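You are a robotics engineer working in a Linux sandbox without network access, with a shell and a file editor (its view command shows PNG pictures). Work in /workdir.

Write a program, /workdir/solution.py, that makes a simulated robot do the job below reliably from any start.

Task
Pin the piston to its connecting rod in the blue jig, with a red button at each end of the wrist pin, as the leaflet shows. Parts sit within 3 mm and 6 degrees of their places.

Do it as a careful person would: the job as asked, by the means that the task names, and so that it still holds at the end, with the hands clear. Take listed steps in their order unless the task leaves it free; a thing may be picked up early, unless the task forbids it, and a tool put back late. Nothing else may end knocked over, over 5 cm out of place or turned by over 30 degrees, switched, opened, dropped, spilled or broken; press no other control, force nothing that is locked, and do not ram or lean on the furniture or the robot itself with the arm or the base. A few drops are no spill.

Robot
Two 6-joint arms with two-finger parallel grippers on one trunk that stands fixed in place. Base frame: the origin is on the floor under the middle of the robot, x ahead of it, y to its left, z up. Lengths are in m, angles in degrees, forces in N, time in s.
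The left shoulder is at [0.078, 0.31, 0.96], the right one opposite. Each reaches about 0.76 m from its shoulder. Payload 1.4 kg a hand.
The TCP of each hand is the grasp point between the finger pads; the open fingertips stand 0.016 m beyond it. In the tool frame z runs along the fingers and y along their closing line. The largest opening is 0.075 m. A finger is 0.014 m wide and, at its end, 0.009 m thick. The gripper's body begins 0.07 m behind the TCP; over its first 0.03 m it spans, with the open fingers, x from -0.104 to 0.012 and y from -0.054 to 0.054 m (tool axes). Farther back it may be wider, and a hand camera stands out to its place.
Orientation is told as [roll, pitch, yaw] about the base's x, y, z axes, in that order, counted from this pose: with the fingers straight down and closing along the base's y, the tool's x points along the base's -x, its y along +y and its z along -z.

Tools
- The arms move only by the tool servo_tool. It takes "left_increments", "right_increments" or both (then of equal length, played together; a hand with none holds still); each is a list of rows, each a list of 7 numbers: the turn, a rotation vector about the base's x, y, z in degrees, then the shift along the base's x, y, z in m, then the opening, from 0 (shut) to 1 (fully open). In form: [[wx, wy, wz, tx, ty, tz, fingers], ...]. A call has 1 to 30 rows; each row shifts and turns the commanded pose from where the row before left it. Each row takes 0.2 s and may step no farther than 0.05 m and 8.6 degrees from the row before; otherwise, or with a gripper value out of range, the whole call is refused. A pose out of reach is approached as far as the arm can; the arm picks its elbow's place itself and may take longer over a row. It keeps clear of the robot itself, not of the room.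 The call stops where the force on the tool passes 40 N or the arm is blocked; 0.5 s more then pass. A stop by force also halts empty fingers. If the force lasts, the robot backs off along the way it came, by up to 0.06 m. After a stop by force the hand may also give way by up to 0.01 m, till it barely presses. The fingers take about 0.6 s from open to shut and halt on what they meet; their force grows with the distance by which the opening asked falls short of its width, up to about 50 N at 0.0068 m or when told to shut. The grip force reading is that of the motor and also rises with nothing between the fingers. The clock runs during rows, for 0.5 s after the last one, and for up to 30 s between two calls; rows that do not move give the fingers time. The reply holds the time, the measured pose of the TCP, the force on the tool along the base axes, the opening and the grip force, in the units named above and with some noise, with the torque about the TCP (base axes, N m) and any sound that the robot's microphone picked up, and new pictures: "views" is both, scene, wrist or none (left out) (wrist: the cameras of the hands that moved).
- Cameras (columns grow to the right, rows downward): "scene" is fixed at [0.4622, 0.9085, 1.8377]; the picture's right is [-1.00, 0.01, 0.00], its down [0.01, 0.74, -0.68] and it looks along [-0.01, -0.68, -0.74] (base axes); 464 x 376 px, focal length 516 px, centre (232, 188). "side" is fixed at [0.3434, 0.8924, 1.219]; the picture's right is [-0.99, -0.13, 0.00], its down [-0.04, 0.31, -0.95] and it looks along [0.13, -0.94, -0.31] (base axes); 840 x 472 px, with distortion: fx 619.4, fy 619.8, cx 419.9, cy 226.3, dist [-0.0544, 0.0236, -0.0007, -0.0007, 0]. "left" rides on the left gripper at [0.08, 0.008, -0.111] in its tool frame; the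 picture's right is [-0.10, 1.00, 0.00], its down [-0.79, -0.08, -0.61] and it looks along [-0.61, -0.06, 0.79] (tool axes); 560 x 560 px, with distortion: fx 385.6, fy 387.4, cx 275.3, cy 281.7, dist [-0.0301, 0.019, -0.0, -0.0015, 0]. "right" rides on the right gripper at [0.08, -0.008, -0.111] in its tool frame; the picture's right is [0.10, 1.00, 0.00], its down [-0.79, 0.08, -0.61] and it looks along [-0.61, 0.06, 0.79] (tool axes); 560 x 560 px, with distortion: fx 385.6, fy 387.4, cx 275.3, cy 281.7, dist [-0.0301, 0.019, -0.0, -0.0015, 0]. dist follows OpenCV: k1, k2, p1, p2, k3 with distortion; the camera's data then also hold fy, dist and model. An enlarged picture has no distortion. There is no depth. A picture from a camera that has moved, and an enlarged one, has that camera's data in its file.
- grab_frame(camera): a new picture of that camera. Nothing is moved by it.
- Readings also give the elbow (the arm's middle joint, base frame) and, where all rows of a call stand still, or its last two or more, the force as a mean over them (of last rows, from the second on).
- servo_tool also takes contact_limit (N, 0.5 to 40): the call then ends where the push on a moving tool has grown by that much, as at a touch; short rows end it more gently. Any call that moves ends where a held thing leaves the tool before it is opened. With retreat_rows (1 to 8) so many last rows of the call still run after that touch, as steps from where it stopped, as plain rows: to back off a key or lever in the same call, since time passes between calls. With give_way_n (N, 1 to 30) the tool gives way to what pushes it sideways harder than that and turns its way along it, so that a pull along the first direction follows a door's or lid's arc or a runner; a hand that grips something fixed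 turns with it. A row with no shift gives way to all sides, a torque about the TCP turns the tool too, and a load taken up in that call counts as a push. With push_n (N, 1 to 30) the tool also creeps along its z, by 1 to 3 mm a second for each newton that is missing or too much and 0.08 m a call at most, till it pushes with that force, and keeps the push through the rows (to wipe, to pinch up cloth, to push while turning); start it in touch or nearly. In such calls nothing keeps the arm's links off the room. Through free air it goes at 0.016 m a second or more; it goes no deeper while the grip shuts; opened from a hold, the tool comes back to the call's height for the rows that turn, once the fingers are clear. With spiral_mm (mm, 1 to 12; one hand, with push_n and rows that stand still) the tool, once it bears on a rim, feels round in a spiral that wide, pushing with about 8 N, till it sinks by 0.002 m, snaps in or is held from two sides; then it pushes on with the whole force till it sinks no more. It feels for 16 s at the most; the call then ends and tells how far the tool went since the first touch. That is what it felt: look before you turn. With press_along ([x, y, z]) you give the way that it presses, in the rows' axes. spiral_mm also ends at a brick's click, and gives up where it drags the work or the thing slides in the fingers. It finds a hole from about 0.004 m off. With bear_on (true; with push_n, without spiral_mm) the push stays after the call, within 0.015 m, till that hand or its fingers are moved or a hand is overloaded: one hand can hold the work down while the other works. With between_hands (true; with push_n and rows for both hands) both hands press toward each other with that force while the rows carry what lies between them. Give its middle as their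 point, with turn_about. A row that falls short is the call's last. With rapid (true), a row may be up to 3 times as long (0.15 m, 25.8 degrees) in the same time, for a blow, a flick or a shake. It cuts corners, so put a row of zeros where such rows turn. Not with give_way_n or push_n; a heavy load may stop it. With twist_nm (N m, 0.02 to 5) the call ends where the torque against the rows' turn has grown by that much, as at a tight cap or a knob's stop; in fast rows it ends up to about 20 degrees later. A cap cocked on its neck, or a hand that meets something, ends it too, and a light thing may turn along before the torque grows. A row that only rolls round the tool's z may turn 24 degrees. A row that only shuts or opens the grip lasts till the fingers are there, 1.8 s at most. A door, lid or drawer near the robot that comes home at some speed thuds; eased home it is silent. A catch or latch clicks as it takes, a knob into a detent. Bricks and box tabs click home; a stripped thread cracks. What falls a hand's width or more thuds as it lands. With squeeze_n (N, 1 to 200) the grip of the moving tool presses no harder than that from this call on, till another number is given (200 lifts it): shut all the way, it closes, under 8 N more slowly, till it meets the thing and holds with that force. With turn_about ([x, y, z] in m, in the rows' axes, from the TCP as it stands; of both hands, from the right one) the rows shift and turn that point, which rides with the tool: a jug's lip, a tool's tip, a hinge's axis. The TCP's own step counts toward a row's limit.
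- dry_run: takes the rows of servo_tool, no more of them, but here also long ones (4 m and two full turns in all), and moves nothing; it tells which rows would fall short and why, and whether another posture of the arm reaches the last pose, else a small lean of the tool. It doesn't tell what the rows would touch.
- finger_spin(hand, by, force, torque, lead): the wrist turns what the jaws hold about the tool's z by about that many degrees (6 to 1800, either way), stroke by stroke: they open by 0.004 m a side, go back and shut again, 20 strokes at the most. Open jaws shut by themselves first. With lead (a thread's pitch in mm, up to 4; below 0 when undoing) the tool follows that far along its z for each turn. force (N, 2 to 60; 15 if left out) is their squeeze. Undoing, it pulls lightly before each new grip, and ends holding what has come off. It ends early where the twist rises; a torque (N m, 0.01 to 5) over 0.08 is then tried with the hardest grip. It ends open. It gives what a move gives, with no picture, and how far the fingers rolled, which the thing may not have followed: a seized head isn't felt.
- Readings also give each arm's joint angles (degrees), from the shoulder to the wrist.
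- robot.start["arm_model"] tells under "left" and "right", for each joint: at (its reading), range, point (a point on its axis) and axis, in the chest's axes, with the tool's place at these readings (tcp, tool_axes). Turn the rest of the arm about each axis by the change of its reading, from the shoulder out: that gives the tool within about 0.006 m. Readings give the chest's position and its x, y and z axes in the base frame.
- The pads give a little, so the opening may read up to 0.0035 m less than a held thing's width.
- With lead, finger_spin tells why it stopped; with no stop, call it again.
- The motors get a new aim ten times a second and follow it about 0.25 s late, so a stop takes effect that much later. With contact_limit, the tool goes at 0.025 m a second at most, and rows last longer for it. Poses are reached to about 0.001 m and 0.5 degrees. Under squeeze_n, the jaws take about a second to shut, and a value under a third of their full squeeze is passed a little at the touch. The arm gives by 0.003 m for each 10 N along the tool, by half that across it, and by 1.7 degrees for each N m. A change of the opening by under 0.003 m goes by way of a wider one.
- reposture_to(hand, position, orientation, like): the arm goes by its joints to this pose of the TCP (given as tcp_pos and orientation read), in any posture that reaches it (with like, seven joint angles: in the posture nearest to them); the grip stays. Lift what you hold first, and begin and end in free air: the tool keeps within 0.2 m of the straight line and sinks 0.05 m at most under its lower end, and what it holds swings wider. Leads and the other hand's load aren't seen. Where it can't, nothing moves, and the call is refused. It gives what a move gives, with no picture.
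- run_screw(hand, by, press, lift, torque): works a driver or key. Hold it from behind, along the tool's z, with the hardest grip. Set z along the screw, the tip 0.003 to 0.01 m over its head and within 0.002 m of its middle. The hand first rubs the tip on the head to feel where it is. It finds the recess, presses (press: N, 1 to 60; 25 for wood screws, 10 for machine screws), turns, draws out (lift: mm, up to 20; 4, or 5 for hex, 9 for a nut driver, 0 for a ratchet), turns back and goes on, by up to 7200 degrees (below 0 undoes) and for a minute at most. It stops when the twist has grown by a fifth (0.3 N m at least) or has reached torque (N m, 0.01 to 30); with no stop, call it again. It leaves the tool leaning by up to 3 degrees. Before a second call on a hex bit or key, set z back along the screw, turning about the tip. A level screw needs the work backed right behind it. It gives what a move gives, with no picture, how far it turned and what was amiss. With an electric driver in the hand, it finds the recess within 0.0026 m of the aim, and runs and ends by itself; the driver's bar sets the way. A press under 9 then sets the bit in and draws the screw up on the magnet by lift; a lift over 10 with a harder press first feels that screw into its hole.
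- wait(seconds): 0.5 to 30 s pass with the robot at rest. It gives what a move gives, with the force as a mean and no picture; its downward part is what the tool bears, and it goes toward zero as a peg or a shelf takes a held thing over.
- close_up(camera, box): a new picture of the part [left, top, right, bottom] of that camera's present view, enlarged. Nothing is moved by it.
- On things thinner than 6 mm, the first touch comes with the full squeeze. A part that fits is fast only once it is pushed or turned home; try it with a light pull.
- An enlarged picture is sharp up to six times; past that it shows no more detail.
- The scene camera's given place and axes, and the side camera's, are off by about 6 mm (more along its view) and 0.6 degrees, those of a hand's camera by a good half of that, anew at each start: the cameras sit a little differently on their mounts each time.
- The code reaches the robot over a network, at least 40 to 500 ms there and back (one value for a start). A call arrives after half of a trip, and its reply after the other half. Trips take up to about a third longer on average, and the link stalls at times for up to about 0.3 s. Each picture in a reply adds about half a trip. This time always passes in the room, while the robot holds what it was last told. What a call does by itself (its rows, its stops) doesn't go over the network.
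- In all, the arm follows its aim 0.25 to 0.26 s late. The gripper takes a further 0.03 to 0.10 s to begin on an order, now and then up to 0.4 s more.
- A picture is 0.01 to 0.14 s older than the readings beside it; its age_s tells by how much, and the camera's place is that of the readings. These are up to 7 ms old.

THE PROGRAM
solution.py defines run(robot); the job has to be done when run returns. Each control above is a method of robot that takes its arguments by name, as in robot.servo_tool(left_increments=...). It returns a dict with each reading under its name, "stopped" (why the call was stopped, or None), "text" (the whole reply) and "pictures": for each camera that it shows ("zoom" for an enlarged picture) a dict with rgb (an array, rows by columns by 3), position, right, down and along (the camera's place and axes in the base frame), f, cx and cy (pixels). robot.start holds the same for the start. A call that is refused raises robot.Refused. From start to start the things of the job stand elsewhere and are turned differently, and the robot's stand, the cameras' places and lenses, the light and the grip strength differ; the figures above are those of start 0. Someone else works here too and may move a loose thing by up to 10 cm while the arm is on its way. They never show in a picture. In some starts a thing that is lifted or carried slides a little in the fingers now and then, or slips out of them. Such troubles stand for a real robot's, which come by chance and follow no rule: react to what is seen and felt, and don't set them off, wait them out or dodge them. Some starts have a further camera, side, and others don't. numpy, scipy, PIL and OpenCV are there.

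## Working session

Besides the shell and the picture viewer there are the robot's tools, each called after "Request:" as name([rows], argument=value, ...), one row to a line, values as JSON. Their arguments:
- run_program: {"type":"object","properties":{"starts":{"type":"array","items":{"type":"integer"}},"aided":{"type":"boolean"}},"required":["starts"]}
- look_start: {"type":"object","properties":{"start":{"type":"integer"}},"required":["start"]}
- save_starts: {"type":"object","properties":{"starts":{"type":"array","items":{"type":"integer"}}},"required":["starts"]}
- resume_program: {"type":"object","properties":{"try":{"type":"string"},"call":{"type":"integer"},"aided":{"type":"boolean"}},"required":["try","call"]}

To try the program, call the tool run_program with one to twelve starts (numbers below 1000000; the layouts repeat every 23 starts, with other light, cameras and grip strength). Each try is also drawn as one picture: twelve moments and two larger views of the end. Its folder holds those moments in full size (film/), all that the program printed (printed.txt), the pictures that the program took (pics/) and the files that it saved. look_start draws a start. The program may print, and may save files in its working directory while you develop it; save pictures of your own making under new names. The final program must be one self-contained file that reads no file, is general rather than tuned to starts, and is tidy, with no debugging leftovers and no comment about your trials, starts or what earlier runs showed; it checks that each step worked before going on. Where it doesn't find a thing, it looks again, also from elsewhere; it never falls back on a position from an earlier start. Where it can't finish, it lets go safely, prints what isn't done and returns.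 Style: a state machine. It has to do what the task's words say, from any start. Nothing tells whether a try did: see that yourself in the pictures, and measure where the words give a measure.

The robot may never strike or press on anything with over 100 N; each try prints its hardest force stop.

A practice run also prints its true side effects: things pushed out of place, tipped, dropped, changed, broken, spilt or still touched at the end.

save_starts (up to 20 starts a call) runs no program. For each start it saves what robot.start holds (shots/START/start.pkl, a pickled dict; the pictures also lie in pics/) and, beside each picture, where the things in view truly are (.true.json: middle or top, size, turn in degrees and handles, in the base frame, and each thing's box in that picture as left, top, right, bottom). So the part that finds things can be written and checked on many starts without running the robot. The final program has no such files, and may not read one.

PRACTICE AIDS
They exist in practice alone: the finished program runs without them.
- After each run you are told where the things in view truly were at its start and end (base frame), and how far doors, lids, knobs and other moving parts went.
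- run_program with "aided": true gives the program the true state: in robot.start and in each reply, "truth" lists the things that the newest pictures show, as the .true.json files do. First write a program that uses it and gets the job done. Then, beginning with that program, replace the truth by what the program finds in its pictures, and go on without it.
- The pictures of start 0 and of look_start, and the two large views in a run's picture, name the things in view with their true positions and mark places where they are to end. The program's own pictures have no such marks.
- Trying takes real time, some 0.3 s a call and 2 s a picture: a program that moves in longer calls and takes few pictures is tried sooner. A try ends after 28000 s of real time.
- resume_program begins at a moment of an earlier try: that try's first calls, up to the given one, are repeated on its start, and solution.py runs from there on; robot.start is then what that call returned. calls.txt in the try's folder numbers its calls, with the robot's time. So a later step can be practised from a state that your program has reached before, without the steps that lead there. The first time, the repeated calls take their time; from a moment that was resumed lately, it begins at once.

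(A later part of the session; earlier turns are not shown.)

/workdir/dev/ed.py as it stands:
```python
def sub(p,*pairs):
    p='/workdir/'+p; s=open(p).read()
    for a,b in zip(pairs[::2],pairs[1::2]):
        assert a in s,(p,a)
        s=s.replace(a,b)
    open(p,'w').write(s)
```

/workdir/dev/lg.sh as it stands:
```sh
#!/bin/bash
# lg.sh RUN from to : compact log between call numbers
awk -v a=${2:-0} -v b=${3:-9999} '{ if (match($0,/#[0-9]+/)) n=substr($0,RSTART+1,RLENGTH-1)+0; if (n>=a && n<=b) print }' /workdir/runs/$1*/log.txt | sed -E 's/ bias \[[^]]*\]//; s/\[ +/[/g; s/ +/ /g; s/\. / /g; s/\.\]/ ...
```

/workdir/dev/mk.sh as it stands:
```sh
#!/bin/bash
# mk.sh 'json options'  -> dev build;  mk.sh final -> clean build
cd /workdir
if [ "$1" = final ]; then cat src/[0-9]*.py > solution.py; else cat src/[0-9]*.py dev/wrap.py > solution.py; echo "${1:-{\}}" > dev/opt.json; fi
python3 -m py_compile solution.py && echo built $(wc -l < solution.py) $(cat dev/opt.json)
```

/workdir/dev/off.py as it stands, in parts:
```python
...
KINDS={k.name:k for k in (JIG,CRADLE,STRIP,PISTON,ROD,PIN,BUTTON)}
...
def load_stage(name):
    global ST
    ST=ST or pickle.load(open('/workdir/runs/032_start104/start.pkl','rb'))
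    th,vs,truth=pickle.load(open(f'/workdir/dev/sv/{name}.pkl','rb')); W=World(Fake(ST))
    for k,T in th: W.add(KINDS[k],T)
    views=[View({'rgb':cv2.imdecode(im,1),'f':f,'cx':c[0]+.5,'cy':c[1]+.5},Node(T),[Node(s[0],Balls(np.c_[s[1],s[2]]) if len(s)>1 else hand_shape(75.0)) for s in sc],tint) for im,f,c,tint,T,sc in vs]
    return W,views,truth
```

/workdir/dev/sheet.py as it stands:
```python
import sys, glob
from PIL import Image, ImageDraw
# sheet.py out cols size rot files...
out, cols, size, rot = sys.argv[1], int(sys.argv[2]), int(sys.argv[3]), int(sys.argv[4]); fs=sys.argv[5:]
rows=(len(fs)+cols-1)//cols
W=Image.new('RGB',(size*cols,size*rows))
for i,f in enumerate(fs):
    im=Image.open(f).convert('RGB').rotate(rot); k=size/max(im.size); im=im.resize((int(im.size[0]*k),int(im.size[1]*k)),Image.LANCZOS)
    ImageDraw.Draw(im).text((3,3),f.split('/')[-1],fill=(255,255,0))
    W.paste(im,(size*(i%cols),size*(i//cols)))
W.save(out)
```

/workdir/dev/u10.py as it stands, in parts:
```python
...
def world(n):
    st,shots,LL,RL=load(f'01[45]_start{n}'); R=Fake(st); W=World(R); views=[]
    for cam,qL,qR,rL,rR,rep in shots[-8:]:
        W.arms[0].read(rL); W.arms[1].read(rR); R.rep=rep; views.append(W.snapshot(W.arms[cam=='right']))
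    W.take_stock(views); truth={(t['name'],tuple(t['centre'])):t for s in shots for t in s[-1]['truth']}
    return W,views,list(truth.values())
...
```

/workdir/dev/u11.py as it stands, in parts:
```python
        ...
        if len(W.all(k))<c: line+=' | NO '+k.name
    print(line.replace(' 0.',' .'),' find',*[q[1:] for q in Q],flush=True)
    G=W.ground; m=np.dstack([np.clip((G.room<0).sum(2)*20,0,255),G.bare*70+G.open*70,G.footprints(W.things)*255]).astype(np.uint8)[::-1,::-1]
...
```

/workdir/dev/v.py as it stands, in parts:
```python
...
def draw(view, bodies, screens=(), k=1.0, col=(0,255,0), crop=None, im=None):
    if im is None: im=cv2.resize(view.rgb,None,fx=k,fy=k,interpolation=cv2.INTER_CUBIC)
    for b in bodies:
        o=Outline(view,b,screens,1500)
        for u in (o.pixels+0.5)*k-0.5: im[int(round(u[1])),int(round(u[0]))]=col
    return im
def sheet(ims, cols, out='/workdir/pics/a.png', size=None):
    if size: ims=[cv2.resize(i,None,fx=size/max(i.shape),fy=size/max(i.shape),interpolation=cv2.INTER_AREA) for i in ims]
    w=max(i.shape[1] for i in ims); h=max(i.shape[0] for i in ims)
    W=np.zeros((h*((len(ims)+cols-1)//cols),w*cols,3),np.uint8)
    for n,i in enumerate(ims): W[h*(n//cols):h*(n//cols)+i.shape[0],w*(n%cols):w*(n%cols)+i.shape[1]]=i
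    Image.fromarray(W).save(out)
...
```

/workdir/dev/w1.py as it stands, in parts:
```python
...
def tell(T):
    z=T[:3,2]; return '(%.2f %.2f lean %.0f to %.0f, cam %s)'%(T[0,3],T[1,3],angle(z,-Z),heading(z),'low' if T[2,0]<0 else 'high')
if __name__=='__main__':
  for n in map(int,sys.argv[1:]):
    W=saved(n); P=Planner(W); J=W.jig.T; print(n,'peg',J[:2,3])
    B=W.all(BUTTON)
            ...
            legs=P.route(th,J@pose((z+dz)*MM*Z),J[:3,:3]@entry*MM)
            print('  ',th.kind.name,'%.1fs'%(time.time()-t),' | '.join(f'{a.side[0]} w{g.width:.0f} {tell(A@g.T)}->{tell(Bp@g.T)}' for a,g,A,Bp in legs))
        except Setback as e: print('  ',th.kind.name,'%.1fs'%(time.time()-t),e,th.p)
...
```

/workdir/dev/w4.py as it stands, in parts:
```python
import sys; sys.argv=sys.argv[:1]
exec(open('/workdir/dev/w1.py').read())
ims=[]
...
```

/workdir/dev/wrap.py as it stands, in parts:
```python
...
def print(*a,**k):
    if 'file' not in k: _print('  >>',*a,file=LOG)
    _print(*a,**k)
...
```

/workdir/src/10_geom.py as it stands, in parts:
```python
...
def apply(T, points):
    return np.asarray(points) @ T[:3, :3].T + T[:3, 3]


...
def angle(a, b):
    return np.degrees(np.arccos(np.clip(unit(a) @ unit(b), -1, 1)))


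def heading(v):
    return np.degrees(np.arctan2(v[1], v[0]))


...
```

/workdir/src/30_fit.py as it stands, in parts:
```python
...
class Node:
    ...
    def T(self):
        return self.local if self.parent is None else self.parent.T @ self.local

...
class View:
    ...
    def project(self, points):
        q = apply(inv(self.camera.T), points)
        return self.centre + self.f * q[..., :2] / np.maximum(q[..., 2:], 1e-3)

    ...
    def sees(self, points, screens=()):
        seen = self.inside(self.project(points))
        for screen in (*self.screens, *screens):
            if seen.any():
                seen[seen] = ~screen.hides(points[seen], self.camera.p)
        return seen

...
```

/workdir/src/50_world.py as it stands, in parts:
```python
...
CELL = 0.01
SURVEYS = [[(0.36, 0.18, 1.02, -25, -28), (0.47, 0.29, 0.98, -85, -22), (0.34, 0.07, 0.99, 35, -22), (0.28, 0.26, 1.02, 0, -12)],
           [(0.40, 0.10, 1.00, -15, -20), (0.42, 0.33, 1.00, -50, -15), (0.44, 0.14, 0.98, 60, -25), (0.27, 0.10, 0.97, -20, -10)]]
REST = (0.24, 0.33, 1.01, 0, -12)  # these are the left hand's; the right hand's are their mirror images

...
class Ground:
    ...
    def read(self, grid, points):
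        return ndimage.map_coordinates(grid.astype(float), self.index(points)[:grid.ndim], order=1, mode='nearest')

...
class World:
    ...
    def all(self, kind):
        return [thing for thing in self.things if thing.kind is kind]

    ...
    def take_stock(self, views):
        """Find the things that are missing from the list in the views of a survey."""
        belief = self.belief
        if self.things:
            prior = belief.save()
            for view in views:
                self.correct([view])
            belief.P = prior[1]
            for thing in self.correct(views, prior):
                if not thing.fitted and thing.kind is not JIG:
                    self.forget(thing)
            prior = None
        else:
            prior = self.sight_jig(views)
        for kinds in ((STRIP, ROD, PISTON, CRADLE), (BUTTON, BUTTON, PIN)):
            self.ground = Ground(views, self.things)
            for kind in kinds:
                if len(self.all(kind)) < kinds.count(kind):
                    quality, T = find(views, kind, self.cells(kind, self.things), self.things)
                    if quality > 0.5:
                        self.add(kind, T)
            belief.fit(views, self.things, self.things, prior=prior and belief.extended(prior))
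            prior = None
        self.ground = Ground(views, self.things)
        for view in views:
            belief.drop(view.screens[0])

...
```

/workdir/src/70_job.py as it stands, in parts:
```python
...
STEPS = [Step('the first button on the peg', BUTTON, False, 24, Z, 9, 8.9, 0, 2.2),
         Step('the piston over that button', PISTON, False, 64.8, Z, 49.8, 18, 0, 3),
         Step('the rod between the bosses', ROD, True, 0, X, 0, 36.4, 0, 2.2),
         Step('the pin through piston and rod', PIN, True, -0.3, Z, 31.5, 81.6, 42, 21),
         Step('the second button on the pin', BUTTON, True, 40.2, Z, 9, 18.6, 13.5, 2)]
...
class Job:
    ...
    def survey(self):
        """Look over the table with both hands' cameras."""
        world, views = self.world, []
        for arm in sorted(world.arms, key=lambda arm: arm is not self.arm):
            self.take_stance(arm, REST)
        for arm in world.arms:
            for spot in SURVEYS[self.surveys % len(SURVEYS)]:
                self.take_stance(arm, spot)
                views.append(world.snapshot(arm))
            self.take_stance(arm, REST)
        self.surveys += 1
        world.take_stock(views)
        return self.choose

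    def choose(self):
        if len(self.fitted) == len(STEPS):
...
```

```bash
cd /workdir && sleep 100; cat /tmp/a.txt /tmp/b.txt | sed -E 's/ \| jig[^|]*//; s/ \| /|/g'
```

```text
92 L0 81s| str .77|rod .77|pis .71|cra .69|but .77|but .76|pin .67  find .58 .72 .67 .65 .72 .74 .65
93 L1 62s| str .76|rod .77|pis .73|cra .73|but .78|but .79|pin .71  find .72 .72 .67 .68 .73 .75 .66
94 L2 67s| str .75|rod .72|pis .72|cra .70|but .78|but .78|pin .68  find .69 .68 .68 .65 .73 .75 .65
95 L3 57s| str .77|rod .77|pis .75|cra .72|but .79|but .80|pin .73  find .73 .72 .72 .69 .72 .75 .68
96 L4 63s| str .77|rod .75|pis .70|cra .71|but .78|but .80|pin .68  find .71 .70 .70 .66 .75 .76 .64
97 L5 74s| str .76|rod .76|pis .65|cra .72|but .77|but .78|pin .69  find .70 .72 .60 .67 .72 .73 .66
98 L6 67s| str .76|rod .72|pis .73|cra .71|but .73|but .80|pin .66  find .73 .70 .69 .66 .71 .72 .63
99 L7 67s| str .78|rod .75|pis .71|cra .74|but .81|but .79|pin .72  find .73 .68 .66 .70 .76 .76 .67
100 L8 55s| str .75|rod .73|pis .73|cra .74|but .79|but .77|pin .73  find .70 .69 .68 .69 .77 .73 .70
101 L9 76s| str .75|rod .73|pis .71|cra .70|but .79|but .78|pin .72  find .69 .68 .65 .65 .78 .73 .66
102 L10 77s| str .76|rod .74|pis .69|cra .71|but .78|but .79|pin .73  find .72 .70 .64 .67 .74 .73 .67
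103 L11 60s| str .77|rod .77|pis .71|cra .71|but .78|but .76|pin .77  find .73 .71 .65 .67 .76 .71 .67
104 L12 68s| str .76|rod .73|pis .70|cra .71|but .78|but .75|pin .67  find .71 .67 .68 .68 .75 .71 .62
105 L13 72s| str .77|rod .77|pis .70|cra .73|but .79|but .80|pin .72  find .72 .72 .63 .69 .77 .74 .68
106 L14 75s| str .76|rod .70|pis .72|cra .70|but .76|but .77|pin .70  find .72 .67 .67 .66 .74 .70 .66
107 L15 87s| str .77|rod .72|pis .73|cra .73|but .79|but .79|pin .70  find .74 .69 .69 .68 .74 .70 .64
108 L16 76s| str .77|rod .74|pis .74|cra .73|but .80|but .75|pin .73  find .69 .70 .72 .66 .76 .70 .68
109 L17 79s| str .76|rod .74|pis .71|cra .73|but .79|but .77|pin .67  find .71 .71 .66 .68 .74 .72 .62
110 L18 75s| str .77|rod .76|pis .74|cra .74|but .79|but .78|pin .67  find .67 .72 .70 .65 .75 .73 .61
111 L19 77s| str .77|rod .74|pis .69|cra .73|but .79|but .80|pin .71  find .72 .69 .66 .68 .73 .70 .67
112 L20 59s| str .76|rod .73|pis .70|cra .70|but .77|but .80|pin .73  find .73 .68 .63 .62 .71 .75 .67
113 L21 64s| str .75|rod .76|pis .70|cra .69|but .78|but .75|pin .68  find .71 .71 .64 .65 .76 .72 .65
114 L22 71s| str .77|rod .74|pis .73|cra .73|but .79|but .80|pin .71  find .72 .71 .68 .69 .75 .71 .66
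104b L12 83s| str .77|rod .71|pis .74|cra .70|but .79|but .77|pin .68  find .72 .65 .71 .66 .75 .72 .64
105b L13 55s| str .77|rod .76|pis .70|cra .74|but .79|but .79|pin .72  find .72 .70 .65 .69 .74 .75 .69
106b L14 57s| str .77|rod .72|pis .73|cra .72|but .76|but .78|pin .68  find .71 .69 .66 .66 .73 .70 .64
107b L15 66s| str .77|rod .73|pis .73|cra .73|but .79|but .78|pin .70  find .73 .68 .70 .66 .76 .71 .66
108b L16 61s| str .79|rod .75 WRONG 25|pis .78|but .80 WRONG 23|but .77|pin .72|NO cradle  find .72 .68 .73 .50 .76 .73 .69
109b L17 57s| str .75|rod .73|pis .74|cra .72|but .79|but .79|pin .73  find .70 .68 .67 .67 .76 .72 .69
110b L18 60s| str .78|rod .77|pis .75|cra .74|but .80|but .78|pin .72  find .69 .73 .71 .67 .71 .72 .69
111b L19 68s| str .77|rod .76|pis .70|cra .74|but .80|but .80|pin .71  find .72 .68 .64 .67 .75 .75 .67
112b L20 60s| str .78|rod .70 WRONG 23|cra .71|but .78|but .77|pin .71|NO piston  find .73 .61 .48 .67 .74 .72 .67
113b L21 67s| str .76|rod .74|pis .60|cra .68|but .79|but .78|pin .71  find .72 .69 .53 .62 .74 .71 .66
114b L22 73s| str .75|rod .73|cra .73|but .79|but .79|pin .72|NO piston  find .69 .68 .50 .66 .75 .74 .66
```

```bash
cd /workdir && python3 - <<'E'
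import sys; sys.path.insert(0,'dev')
from ed import sub
sub('src/50_world.py',
'''SURVEYS = [[(0.36, 0.18, 1.02, -25, -28), (0.47, 0.29, 0.98, -85, -22), (0.34, 0.07, 0.99, 35, -22), (0.28, 0.26, 1.02, 0, -12)],
           [(0.40, 0.10, 1.00, -15, -20), (0.42, 0.33, 1.00, -50, -15), (0.44, 0.14, 0.98, 60, -25), (0.27, 0.10, 0.97, -20, -10)]]
''','''SURVEYS = [[(0.36, 0.18, 1.02, -25, -28), (0.47, 0.29, 0.98, -85, -22), (0.34, 0.07, 0.99, 35, -22), (0.26, 0.11, 1.0, -20, 0),
            (0.28, 0.26, 1.02, 0, -12)],
           [(0.40, 0.10, 1.00, -15, -20), (0.42, 0.33, 1.00, -60, -15), (0.38, 0.14, 0.99, 55, -15), (0.27, 0.08, 0.98, -10, -5),
            (0.27, 0.36, 1.0, -10, 0)]]
''', 'if quality > 0.5:','if quality > 0.54:')
E
cat > dev/u13.py <<'E'
exec(open('/workdir/dev/off.py').read())
ims=[]; kind=KINDS[sys.argv[1]]
for a in sys.argv[2:]:
    W,views,truth=load_stage(a); b=W.all(kind)[0]; c=apply(b.T,kind.shape.middle)
    others=[t for t in W.things if t is not b]
    vs=sorted([v for v in views if v.sees(c[None],others)[0]],key=lambda v:np.linalg.norm(v.camera.p-c))[:4]
    for k in range(4):
        if k>=len(vs): ims.append(np.zeros((300,300,3),np.uint8)); continue
        v=vs[k]; u=v.project(c)*2; r=2.2*kind.shape.radius*v.f/np.linalg.norm(v.camera.p-c)
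        ims.append(cv2.resize(cv2.getRectSubPix(draw(v,[b],W.things,2),(int(2*r),int(2*r)),tuple(map(float,u))),(300,300),interpolation=cv2.INTER_AREA)[::-1,::-1])
sheet(ims,4)
E
python3 dev/u13.py piston 97 105 112
```

```text
(no output)
```

View /workdir/pics/a.png

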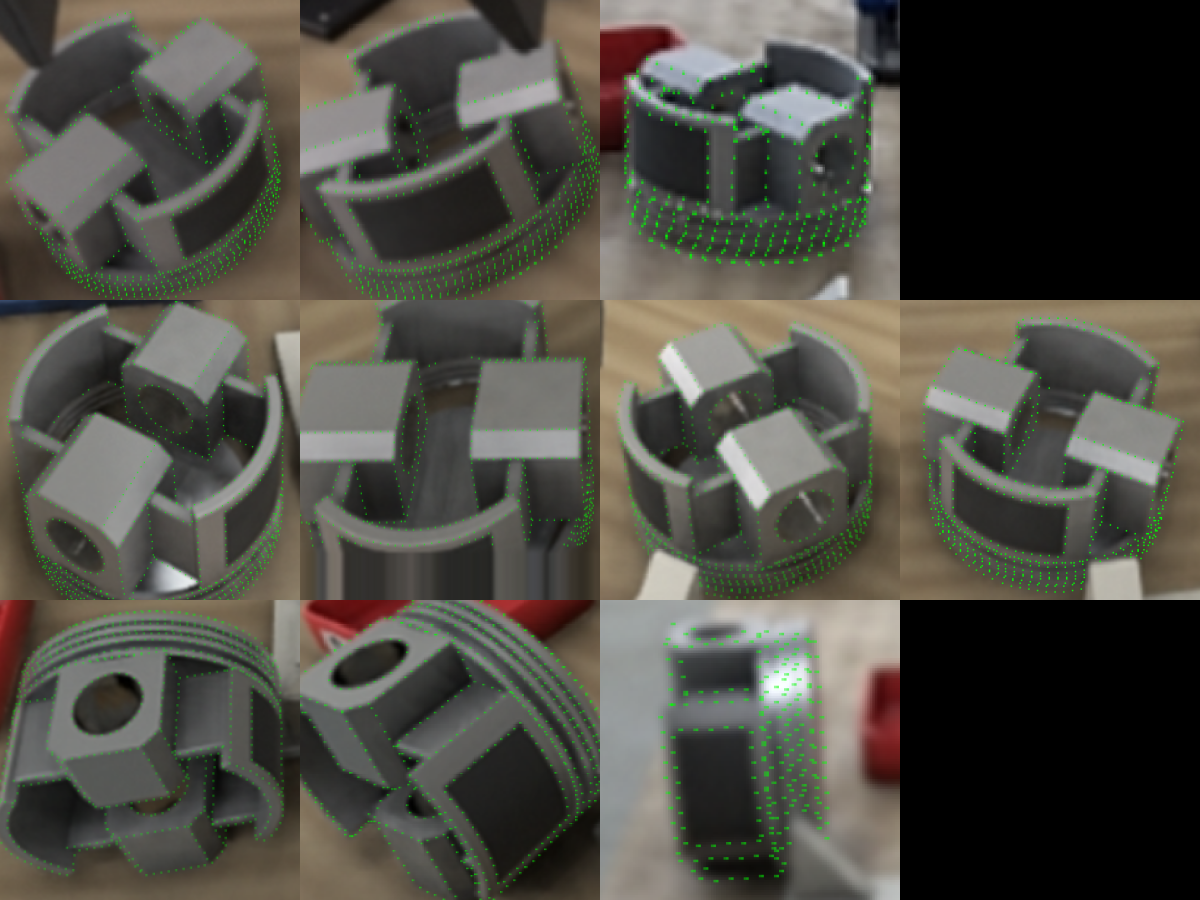

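```bash
cd /workdir && python3 - <<'E'
import sys; sys.path.insert(0,'dev')
from ed import sub
sub('src/70_job.py','''        world.take_stock(views)
        return self.choose
''','''        world.take_stock(views)
        complete = sum(thing.kind.weight > 0 for thing in world.things) == len(STEPS)
        return self.choose if complete or self.surveys > 1 else self.survey
''')
sub('dev/w1.py',"' | '.join(f'{a.side[0]} w{g.width:.0f} {tell(A@g.T)}->{tell(Bp@g.T)}' for a,g,A,Bp in legs))","' | '.join(f'{a.side[0]} w{g.width:.0f} {tell(A@g.T)}>{tell(Bp@g.T)}' for a,g,A,Bp in legs),flush=True)",
"'(%.2f %.2f lean %.0f to %.0f, cam %s)'%(T[0,3],T[1,3],angle(z,-Z),heading(z),'low' if T[2,0]<0 else 'high')","'%.0f%s'%(angle(z,-Z),'' if T[2,0]<0 else 'h')",
"th.kind.name,'%.1fs'%(time.time()-t),' | '","th.kind.name[:3],'%.0fs'%(time.time()-t),' | '",",flush=True)",",flush=True,end=';')","print(n,'peg',J[:2,3])","print('\\n',n,n%23,J[:2,3].round(2),end='')")
E
export OMP_NUM_THREADS=1; (timeout 560 python3 dev/w1.py $(seq 92 103) > /tmp/a.txt 2>&1 & timeout 560 python3 dev/w1.py $(seq 104 114) > /tmp/b.txt 2>&1; wait); cat /tmp/a.txt /tmp/b.txt | sed 's/  */ /g'
```

```text
 92 0 [0.61 0.03] but 3s r w23 47>45; pis 2s r w57 54>30 | l w57 50>50; rod 1s r w25 0h>0h | r w50 40>40; pin 1s l w23 45>45; but 3s l w23 48>45;
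 93 1 [0.61 0.12] but 2s l w23 38>35; pis 2s l w57 10h>10h | l w57 40>40; rod 1s r w25 10>10 | r w50 40>40; pin 2s l w23 35>35; but 2s l w23 41>35;
 94 2 [0.62 0.03] but 2s l w23 49>45; pis 2s l w57 30h>60 | r w57 60>60; rod 1s r w50 40>40; pin 2s l w23 45>45; but 3s l w23 20>45;
 95 3 [0.56 0.08] but 2s l w23 26>25; pis 2s l w57 45>30h | l w57 30>30; rod 1s r w25 50>50; pin 2s l w23 35>35; but 3s l w23 34>35;
 96 4 [0.6 0.07] but 1s l w23 39>35; pis 1s l w57 29>30; rod 1s r w50 30>30; pin 2s l w23 35>35; but 3s l w23 39>35;
 97 5 [0.56 0.08] but 2s l w23 26>25; pis 2s l w38 20h>70 | l w57 30>30; rod 1s r w50 40>40; pin 31s l w23 1>0h | l w23 25h>65; but 3s l w23 31>35;
 98 6 [0.57 0.02] but 35s r w23 3>0 | r w23 35h>55; pis 2s l w57 14>20 | r w57 50>50; rod 0s r w25 50>50; pin 2s l w23 35>35; but 3s r w23 52>55;
 99 7 [0.56 0.18] but 2s l w23 13>15; pis 2s l w57 20>20; rod 1s r w50 40>40; pin 3s l w23 25>25; but 3s l w23 47>45h;
 100 8 [0.52 0.07] but 2s l w23 18>15; pis 2s l w57 40h>50 | l w57 20>20; rod 1s r w25 40>40; pin 3s l w23 25>25; but 4s l w23 17>35;
 101 9 [0.62 0.03] but 2s l w23 49>45; pis 2s l w57 50>50; rod 0s r w50 40>40; pin 1s l w23 45>45; but 2s l w23 48>45;
 102 10 [0.57 0.02] but 3s r w23 45>45; pis 2s r w38 60>30h | r w57 50>50; rod 1s r w25 50>50; pin 2s l w23 35>35; but 3s l w23 39>35;
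 103 11 [0.51 0.07] but 2s l w23 27>25; pis 2s l w38 53>30; rod 2s r w25 10h>10h | r w25 30>30; pin 4s l w23 26>25; but 5s l w23 24>25;
 104 12 [0.57 0.13] but 2s l w23 29>25; pis 2s l w57 40>20h | l w57 30>30; rod 1s r w50 40>40; pin 2s l w23 25>25; but 3s l w23 26>25;
 105 13 [0.52 0.02] but 3s l w23 48>45; pis 2s l w38 50>40h | l w57 30>30; rod 1s r w25 20>20; pin 4s l w23 35>35; but 3s l w23 30>25;
 106 14 [0.62 0.13] but 2s l w23 35>35; pis 2s l w57 41>40; rod 1s r w50 41>40; pin 1s l w23 35>35; but 2s l w23 46>45;
 107 15 [0.56 0.03] but 1s l w23 40>35; pis 2s l w57 20>20 | r w57 50>50; rod 1s r w25 50>50; pin 2s l w23 35>35; but 3s l w23 39>35;
 108 16 [0.6 0.07] but 2s l w23 38>35; pis 1s l w57 41>40; rod 1s r w50 31>30; pin 1s l w23 46>45; but 16s l w23 43>30h | l w23 33>45;
 109 17 [0.56 0.13] but 2s l w23 30>25; pis 2s l w57 21>20; rod 1s r w50 31>30; pin 2s l w23 25>25; but 3s l w23 28>25;
 110 18 [0.56 0.12] but 2s l w23 27>25; pis 2s l w57 20>30; rod 1s l w50 40>40; pin 2s l w23 24>25; but 4s l w23 23>25;
 111 19 [ 0.5 -0.03] but 2s r w23 26>25; pis 2s r w38 60>30h; rod 0s r w23 0>0h; pin 4s l w23 35>35; but 4s r w23 27>25;
 112 20 [0.6 0.17] but 2s l w23 27>25; pis 2s l w57 20>20; rod 1s r w25 1h>0h | l w50 40>40; pin 2s l w23 35>35; but 2s l w23 6>35;
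 113 21 [0.62 0.11] but 1s l w23 40>35; pis 2s l w57 10h>0h | l w57 40>40; rod 2s r w25 30>30 | r w50 40>40; pin 2s l w23 46>45; but 2s l w23 50>45;
 114 22 [0.52 0.17] but 3s l w23 18>15; pis 1s l w38 10>20; rod 1s l w25 30>30; pin 4s l w23 15>15; but 4s l w23 11>15;
```

```bash
cd /workdir
dev/mk.sh '{"minutes":45,"setbacks":5}'
```

```text
built 2076 {"minutes":45,"setbacks":5}
```

Request:
run_program(starts=[119,124,132,137], aided=true)

```text
start 119: the program ran to its end; ended at 1633 s after 487 calls; force stops 0; side effects: none; picture: runs/034_start119/film.png
truly, at the start (base frame, m): red pin button middle [0.571, 0.2, 0.739], turned -100.0 degrees; forged piston middle [0.47, 0.279, 0.781], turned 5.0 degrees; bushed connecting rod middle [0.443, -0.118, 0.742], turned -155.0 degrees; steel wrist pin middle [0.402, 0.111, 0.761], turned -101.0 degrees; red pin button middle [0.502, 0.1, 0.739], turned 172.0 degrees; scrap tray middle [0.475, 0.43, 0.744], turned -90.0 degrees; black cover nut middle [0.557, 0.577, 0.827], turned -90.0 degrees; rusty gear middle [0.625, 0.47, 0.764], turned -90.0 degrees
truly, at the end (base frame, m): red pin button middle [0.571, 0.2, 0.739], turned -100.0 degrees; forged piston middle [0.614, 0.083, 0.795], turned -90.0 degrees; bushed connecting rod middle [0.616, -0.01, 0.794], turned -90.0 degrees; steel wrist pin middle [0.614, 0.074, 0.837], turned -45.0 degrees; red pin button middle [0.614, 0.075, 0.754], turned 135.0 degrees; piston leaflet middle [0.842, 0.014, 0.863], turned -90.0 degrees; scrap tray middle [0.475, 0.43, 0.744], turned -90.0 degrees; rusty gear middle [0.625, 0.47, 0.764], turned -90.0 degrees; gear carton middle [0.625, 0.47, 0.74], turned -90.0 degrees
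Setback: the piston is not where it was expected.
Setback: the piston is not where it was expected.
Setback: the piston did not find its way in.
Setback: the left arm was stopped: stopped in row 16 (left hand): the held thing left the tool; the commanded pose is now the measured one.

start 124: the program ran to its end; ended at 1106 s after 298 calls; force stops 0; side effects: none; picture: runs/034_start124/film.png
truly, at the start (base frame, m): red pin button middle [0.372, 0.046, 0.739], turned -178.0 degrees; forged piston middle [0.403, 0.24, 0.78], turned -165.0 degrees; bushed connecting rod middle [0.484, -0.242, 0.742], turned -53.0 degrees; steel wrist pin middle [0.377, -0.034, 0.761], turned 110.0 degrees; red pin button middle [0.51, -0.085, 0.739], turned 10.0 degrees; scrap tray middle [0.475, 0.38, 0.744], turned -90.0 degrees
truly, at the end (base frame, m): red pin button middle [0.614, 0.025, 0.754], turned 135.0 degrees; forged piston middle [0.614, 0.033, 0.795], turned -90.0 degrees; bushed connecting rod middle [0.614, -0.058, 0.794], turned -90.0 degrees; steel wrist pin middle [0.614, 0.024, 0.795], turned -158.0 degrees; red pin button middle [0.614, 0.024, 0.835], turned -4.0 degrees; scrap tray middle [0.475, 0.38, 0.744], turned -90.0 degrees; black cover nut middle [0.557, 0.527, 0.827], turned -90.0 degrees; black cover nut middle [0.592, 0.527, 0.827], turned -90.0 degrees
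The piston is pinned to its rod, with a button at each end.

start 132: the program ran to its end; ended at 868 s after 275 calls; force stops 0; side effects: none; picture: runs/034_start132/film.png
truly, at the start (base frame, m): red pin button middle [0.344, 0.153, 0.739], turned -122.0 degrees; forged piston middle [0.39, 0.343, 0.78], turned -18.0 degrees; bushed connecting rod middle [0.371, -0.086, 0.742], turned -76.0 degrees; steel wrist pin middle [0.322, 0.096, 0.761], turned -127.0 degrees; red pin button middle [0.472, 0.046, 0.739], turned -10.0 degrees; scrap tray middle [0.425, 0.48, 0.744], turned -90.0 degrees; rusty gear middle [0.575, 0.52, 0.764], turned -90.0 degrees; gear carton middle [0.575, 0.52, 0.74], turned -90.0 degrees; black cover nut middle [0.507, 0.627, 0.827], turned -90.0 degrees; black cover nut middle [0.542, 0.627, 0.827], turned -90.0 degrees
truly, at the end (base frame, m): red pin button middle [0.564, 0.125, 0.754], turned -89.0 degrees; forged piston middle [0.564, 0.133, 0.795], turned -90.0 degrees; bushed connecting rod middle [0.564, 0.042, 0.794], turned -90.0 degrees; steel wrist pin middle [0.564, 0.125, 0.795], turned -47.0 degrees; red pin button middle [0.564, 0.125, 0.835], turned -21.0 degrees; scrap tray middle [0.425, 0.48, 0.744], turned -90.0 degrees; black cover nut middle [0.507, 0.627, 0.827], turned -90.0 degrees
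The piston is pinned to its rod, with a button at each end.

start 137: the program ran to its end; ended at 1132 s after 297 calls; force stops 0; side effects: none; picture: runs/034_start137/film.png
truly, at the start (base frame, m): red pin button middle [0.288, 0.13, 0.739], turned 16.0 degrees; forged piston middle [0.406, 0.381, 0.784], turned 92.0 degrees; bushed connecting rod middle [0.384, -0.121, 0.742], turned -72.0 degrees; steel wrist pin middle [0.381, 0.044, 0.761], turned -88.0 degrees; red pin button middle [0.422, 0.128, 0.739], turned -159.0 degrees; scrap tray middle [0.375, 0.53, 0.744], turned -90.0 degrees
truly, at the end (base frame, m): red pin button middle [0.514, 0.175, 0.754], turned -44.0 degrees; forged piston middle [0.514, 0.183, 0.795], turned -90.0 degrees; bushed connecting rod middle [0.514, 0.093, 0.794], turned -90.0 degrees; steel wrist pin middle [0.514, 0.175, 0.795], turned -10.0 degrees; red pin button middle [0.514, 0.175, 0.835], turned 89.0 degrees; scrap tray middle [0.375, 0.53, 0.744], turned -90.0 degrees
The piston is pinned to its rod, with a button at each end.
```

View /workdir/runs/034_start124/film.png

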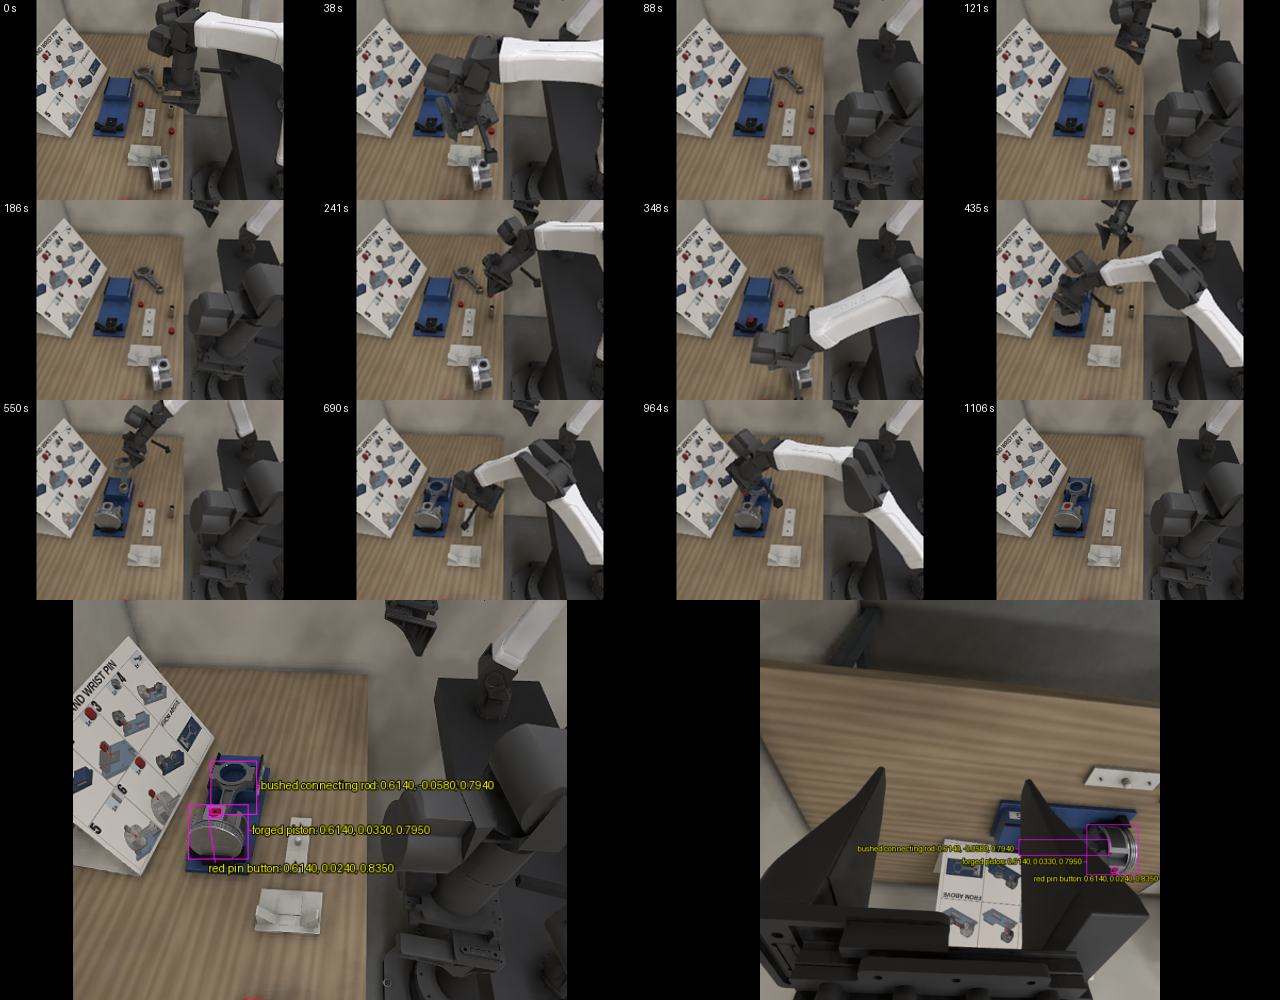

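```bash
cd /workdir; grep -E "^==|>>|!!|TEXT|LOST|route" runs/034_start119/log.txt | cut -c1-200 | head -70
```

```text
== survey #0 t=0 cpu=2 step 0
== choose #38 t=140 cpu=93 step 0
== fetch #38 t=140 cpu=93 step 0
  route 3.5s l w23 (0.48 0.10 lean 39 to -2)->(0.60 0.07 lean 35 to -15)
== carry #48 t=209 cpu=98 step 0
  route 1.8s l w22 (0.49 0.10 lean 37 to -1)->(0.60 0.07 lean 36 to -30)
== present #49 t=209 cpu=100 step 0
== enter #61 t=252 cpu=106 step 0
== lower #73 t=274 cpu=110 step 0
== check #79 t=292 cpu=111 step 0
== choose #81 t=292 cpu=113 step 1
== fetch #81 t=292 cpu=113 step 1
  route 2.0s l w57 (0.46 0.27 lean 29 to 96)->(0.60 0.08 lean 30 to -0)
== carry #93 t=347 cpu=118 step 1
  route 1.9s l w56 (0.45 0.28 lean 30 to 99)->(0.60 0.08 lean 30 to -0)
== present #94 t=347 cpu=121 step 1
  look #106 4.0s jig0.79/0.3 pis0.38/0.8 but0.63/1.6 LOST ['piston'] err [-11.1  -3.2  11.7]
  >> Setback: the piston is not where it was expected.
== recover #106 t=403 cpu=130 step 1
== carry #108 t=416 cpu=130 step 1
  look #109 1.1s jig0.38/0.1 pis0.49/1.0 but0.32/0.6 LOST ['button'] err [-4.1 -3.  11.5]
  route 1.9s l w56 (0.60 0.08 lean 31 to -1)->(0.59 0.08 lean 28 to -3)
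== present #109 t=416 cpu=133 step 1
  look #116 4.0s jig0.68/0.3 pis0.37/0.8 but0.54/1.7 LOST ['piston'] err [-0.7 -0.7  9.3]
  >> Setback: the piston is not where it was expected.
== recover #116 t=432 cpu=140 step 1
== carry #118 t=445 cpu=140 step 1
  look #119 1.1s jig0.34/0.2 pis0.53/1.0 but0.20/0.8 LOST ['button'] err [ 1.  -3.  10.5]
  route 1.7s l w56 (0.59 0.08 lean 29 to -4)->(0.59 0.08 lean 29 to -4)
== present #119 t=445 cpu=143 step 1
== enter #134 t=495 cpu=149 step 1
  >> Setback: the piston did not find its way in.
== recover #194 t=614 cpu=175 step 1
== put_back #196 t=623 cpu=175 step 1
== survey #203 t=658 cpu=176 step 1
== choose #240 t=806 cpu=210 step 1
== fetch #240 t=806 cpu=210 step 1
  route 1.1s l w57 (0.45 0.27 lean 39 to 95)->(0.59 0.08 lean 40 to 1)
== carry #250 t=874 cpu=213 step 1
  route 1.1s l w57 (0.45 0.28 lean 39 to 97)->(0.59 0.08 lean 40 to 1)
== present #251 t=874 cpu=215 step 1
== enter #266 t=932 cpu=221 step 1
== lower #284 t=965 cpu=228 step 1
== check #290 t=984 cpu=230 step 1
== choose #292 t=984 cpu=231 step 2
== fetch #292 t=984 cpu=231 step 2
  route 0.6s r w50 (0.35 -0.11 lean 30 to -64)->(0.55 -0.07 lean 30 to 1)
== carry #302 t=1024 cpu=234 step 2
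  route 0.7s r w51 (0.35 -0.11 lean 30 to -65)->(0.55 -0.08 lean 30 to 1)
== present #303 t=1024 cpu=235 step 2
== slide #319 t=1096 cpu=244 step 2
== centre #334 t=1127 cpu=252 step 2
== check #346 t=1157 cpu=257 step 2
== choose #348 t=1157 cpu=259 step 3
== fetch #348 t=1157 cpu=259 step 3
  route 0.9s l w23 (0.38 0.11 lean 35 to -101)->(0.59 0.08 lean 36 to -28)
   !! 359 stopped in row 16 (left hand): the held thing left the tool; the commanded pose is now the measured one None
   TEXT 359 stopped in row 16 (left hand): the held thing left the tool; the commanded pose is now the measured one
  >> Setback: the left arm was stopped: stopped in row 16 (left hand): the held thing left the tool; the commanded pose is now the measured one.
== recover #359 t=1195 cpu=262 step 3
== survey #360 t=1197 cpu=262 step 3
== choose #398 t=1343 cpu=294 step 3
== fetch #398 t=1343 cpu=294 step 3
  route 1.4s l w23 (0.39 0.11 lean 45 to -105)->(0.59 0.08 lean 45 to -45)
== carry #411 t=1418 cpu=298 step 3
  route 0.9s l w22 (0.39 0.10 lean 39 to -105)->(0.59 0.08 lean 46 to -59)
== present #412 t=1418 cpu=300 step 3
== enter #429 t=1474 cpu=307 step 3
== lower #435 t=1486 cpu=309 step 3
== check #445 t=1515 cpu=312 step 3
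```

```bash
cd /workdir && dev/lg.sh 034_start119 79 136 | head -70; cd runs/034_start119; python3 ../../dev/sheet.py ../../pics/a.png 4 420 0 v094_0.jpg v101_0.jpg v101_1.jpg v103_0.jpg v103_1.jpg v106_0.jpg v106_1.jpg v109_0.jpg 2>&1 | tail -1; ls v0[89]* v1[01]*
```

```text
 move #79 l want [-13.5 8 47.5] left [0.6 -0.3 -0.1] 0.2d F [-1.2 1.1 -0.4] w33.5
== check #79 t=292 cpu=111 step 0
 look #81 1.1s jig0.67/0.7 but0.79/1.8 err [-16 -4 -1.1]
 offset depth -0.5 (mouth 9) aside [0.2 0.4 0 ] tilt 1.5
== choose #81 t=292 cpu=113 step 1
== fetch #81 t=292 cpu=113 step 1
 route 2.0s l w57 (0.46 0.27 lean 29 to 96)->(0.60 0.08 lean 30 to -0)
 way l 0.7s to (0.46 0.26 lean 29 to 96) n3 lack 5
 way r 0.1s to (0.24 -0.33 lean 12 to -0) n1 lack 0
 move #83 r want [-305 -217.1 127.9] left [-0.6 -1.7 -0.8] 0.3d F [-0.4 1.5 -1.3] w74.8
 way l 0.6s to (0.46 0.26 lean 29 to 96) n3 lack 5
 move #86 l want [-127.7 183.4 40.8] left [0.9 0.7 -0.8] 0.3d F [-2.8 1.2 -0.8] w72.5
 look #87 0.6s pis0.77/1.0 cra0.81/0.1 err [-15 -2.3 -2.7]
 move #88 l want [-2.1 10.8 -31.9] left [0.1 0.3 -0.6] 0.2d F [0.1 -0.4 0.1] w72.5
 look #89 0.6s pis0.77/1.0 cra0.80/0.2 err [-15.1 -1.9 -3.1]
 move #90 l want [-1.3 5.2 -18.2] left [0.8 0.5 -0.2] 0.2d F [0.5 -0.5 0.3] w72.5
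 look #91 0.6s pis0.76/1.0 cra0.77/0.2 err [-15.2 -1.9 -3 ]
 move #93 l want [0 0 50] left [1.1 -1.8 1.5] 0.4d F [-0.9 -0.3 -4.9] w56.5
== carry #93 t=347 cpu=118 step 1
 look #94 0.5s pis0.76/1.0 err [-16.1 -0.2 -1.8]
 route 1.9s l w56 (0.45 0.28 lean 30 to 99)->(0.60 0.08 lean 30 to -0)
== present #94 t=347 cpu=121 step 1
 way l 1.3s to (0.60 0.08 lean 30 to -0) n5 lack 5
 way l 1.3s to (0.60 0.08 lean 30 to -0) n5 lack 5
 move #100 l want [142.8 -196.3 26 ] left [1.3 0 -1.6] 0.1d F [-8.5 3.4 -7.1] w56.5
 way r 0.1s to (0.52 -0.19 lean 48 to 75) n1 lack 0
 move #102 r want [280.6 137 -83.7] left [-0.4 0.1 0.5] 0.1d F [-0.2 0 0 ] w74.8
 look #104 1.6s jig0.69/0.9 str0.70/1.0 rod0.71/0.2 pis0.45/1.9 cra0.75/1.0 but0.77/0.8 but0.61/1.6 pin0.75/1.0 err [-11.4 -4.1 12.2]
 look #106 4.0s jig0.79/0.3 pis0.38/0.8 but0.63/1.6 LOST ['piston'] err [-11.1 -3.2 11.7]
 >> Setback: the piston is not where it was expected.
== recover #106 t=403 cpu=130 step 1
 offset depth 60.0 (mouth 18) aside [-0.2 5.5 0 ] tilt 0.9
 move #108 l want [-2.1 0.1 7.7] left [-0.1 0.3 -2.5] 0.3d F [-5.2 3 -5.6] w56.5
== carry #108 t=416 cpu=130 step 1
 look #109 1.1s jig0.38/0.1 pis0.49/1.0 but0.32/0.6 LOST ['button'] err [-4.1 -3 11.5]
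 route 1.9s l w56 (0.60 0.08 lean 31 to -1)->(0.59 0.08 lean 28 to -3)
== present #109 t=416 cpu=133 step 1
 way l 0.0s to (0.59 0.08 lean 28 to -3) n1 lack 0
 move #110 l want [-6.5 -2.4 -7.9] left [-0.4 1.3 1.2] 0.1d F [-7.7 3.4 -5.8] w56.5
 way r 0.1s to (0.50 -0.09 lean 48 to 60) n1 lack 0
 move #112 r want [-26.2 101.3 -32.8] left [0.5 0.2 -0.9] 0.3d F [0.3 0.5 0.1] w74.8
 look #114 1.9s jig0.70/0.7 str0.67/0.8 pis0.44/1.9 cra0.74/1.0 but0.82/1.0 but0.55/1.7 pin0.70/0.6 err [-0.7 -0.7 8.3]
 look #116 4.0s jig0.68/0.3 pis0.37/0.8 but0.54/1.7 LOST ['piston'] err [-0.7 -0.7 9.3]
 >> Setback: the piston is not where it was expected.
== recover #116 t=432 cpu=140 step 1
 offset depth 62.1 (mouth 18) aside [0 8 0] tilt 1.5
 move #118 l want [0 0 0] left [0.4 0.5 -2.3] 0.0d F [-5.1 3.1 -5.6] w56.5
== carry #118 t=445 cpu=140 step 1
 look #119 1.1s jig0.34/0.2 pis0.53/1.0 but0.20/0.8 LOST ['button'] err [1 -3 10.5]
 route 1.7s l w56 (0.59 0.08 lean 29 to -4)->(0.59 0.08 lean 29 to -4)
== present #119 t=445 cpu=143 step 1
 way l 0.0s to (0.59 0.08 lean 29 to -4) n1 lack 0
 move #120 l want [-4.9 0.1 -2.1] left [1.6 2.1 3.2] 0.3d F [-6.2 3.1 -6.2] w56.5
 way r 0.1s to (0.36 -0.06 lean 48 to 30) n1 lack 0
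 move #122 r want [-141.9 30.8 33.3] left [1.8 -2.5 -2.2] 0.6d F [1 -0.3 0.5] w74.8
 look #124 1.2s jig0.75/1.1 str0.64/0.9 rod0.67/0.1 pis0.51/1.9 cra0.76/0.9 but0.81/1.0 but0.57/1.5 pin0.72/1.0 err [-5.9 -3.6 8 ]
 look #126 1.4s jig0.78/0.3 pis0.43/0.9 but0.65/1.3 err [-7.1 -3.1 6.1]
 offset depth 53.3 (mouth 18) aside [2.1 -7.5 0 ] tilt 8.1
 move #129 l want [-4.9 1.9 -24 ] left [5.1 2.4 0.8] 0.7d F [-3.6 1.4 -6.1] w56.5
 look #131 1.0s jig0.70/0.3 pis0.55/1.6 but0.48/0.7 err [-12.4 -2.7 3.4]
 offset depth 26.1 (mouth 18) aside [2.5 -2.5 0 ] tilt 1.6
 move #132 l want [4.9 2.7 4.3] left [-1.1 0 -1.2] 0.3d F [2.8 0 -4.6] w56.1
 look #134 1.1s jig0.73/0.3 pis0.52/1.5 but0.44/0.9 err [-13.8 -3.1 4.4]
 offset depth 28.0 (mouth 18) aside [-0.3 -0.8 0 ] tilt 0.6
== enter #134 t=495 cpu=149 step 1
 move #135 l want [1.5 0.2 -5 ] left [0 0.2 -1.8] 0.2d F [-7.5 2.7 -6.5] w56.1
FileNotFoundError: [Errno 2] No such file or directory: 'v101_0.jpg'
v081_0.jpg
v081_1.jpg
v087_0.jpg
v089_0.jpg
v091_0.jpg
v094_0.jpg
v104_0.jpg
v104_1.jpg
v106_0.jpg
v106_1.jpg
v109_0.jpg
v114_0.jpg
v114_1.jpg
v116_0.jpg
v116_1.jpg
v119_0.jpg
```

```bash
cd /workdir/runs/034_start119; python3 ../../dev/sheet.py ../../pics/a.png 3 520 0 v094_0.jpg v104_0.jpg v104_1.jpg v106_0.jpg v106_1.jpg v109_0.jpg 2>&1 | tail -1
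```

```text
(no output)
```

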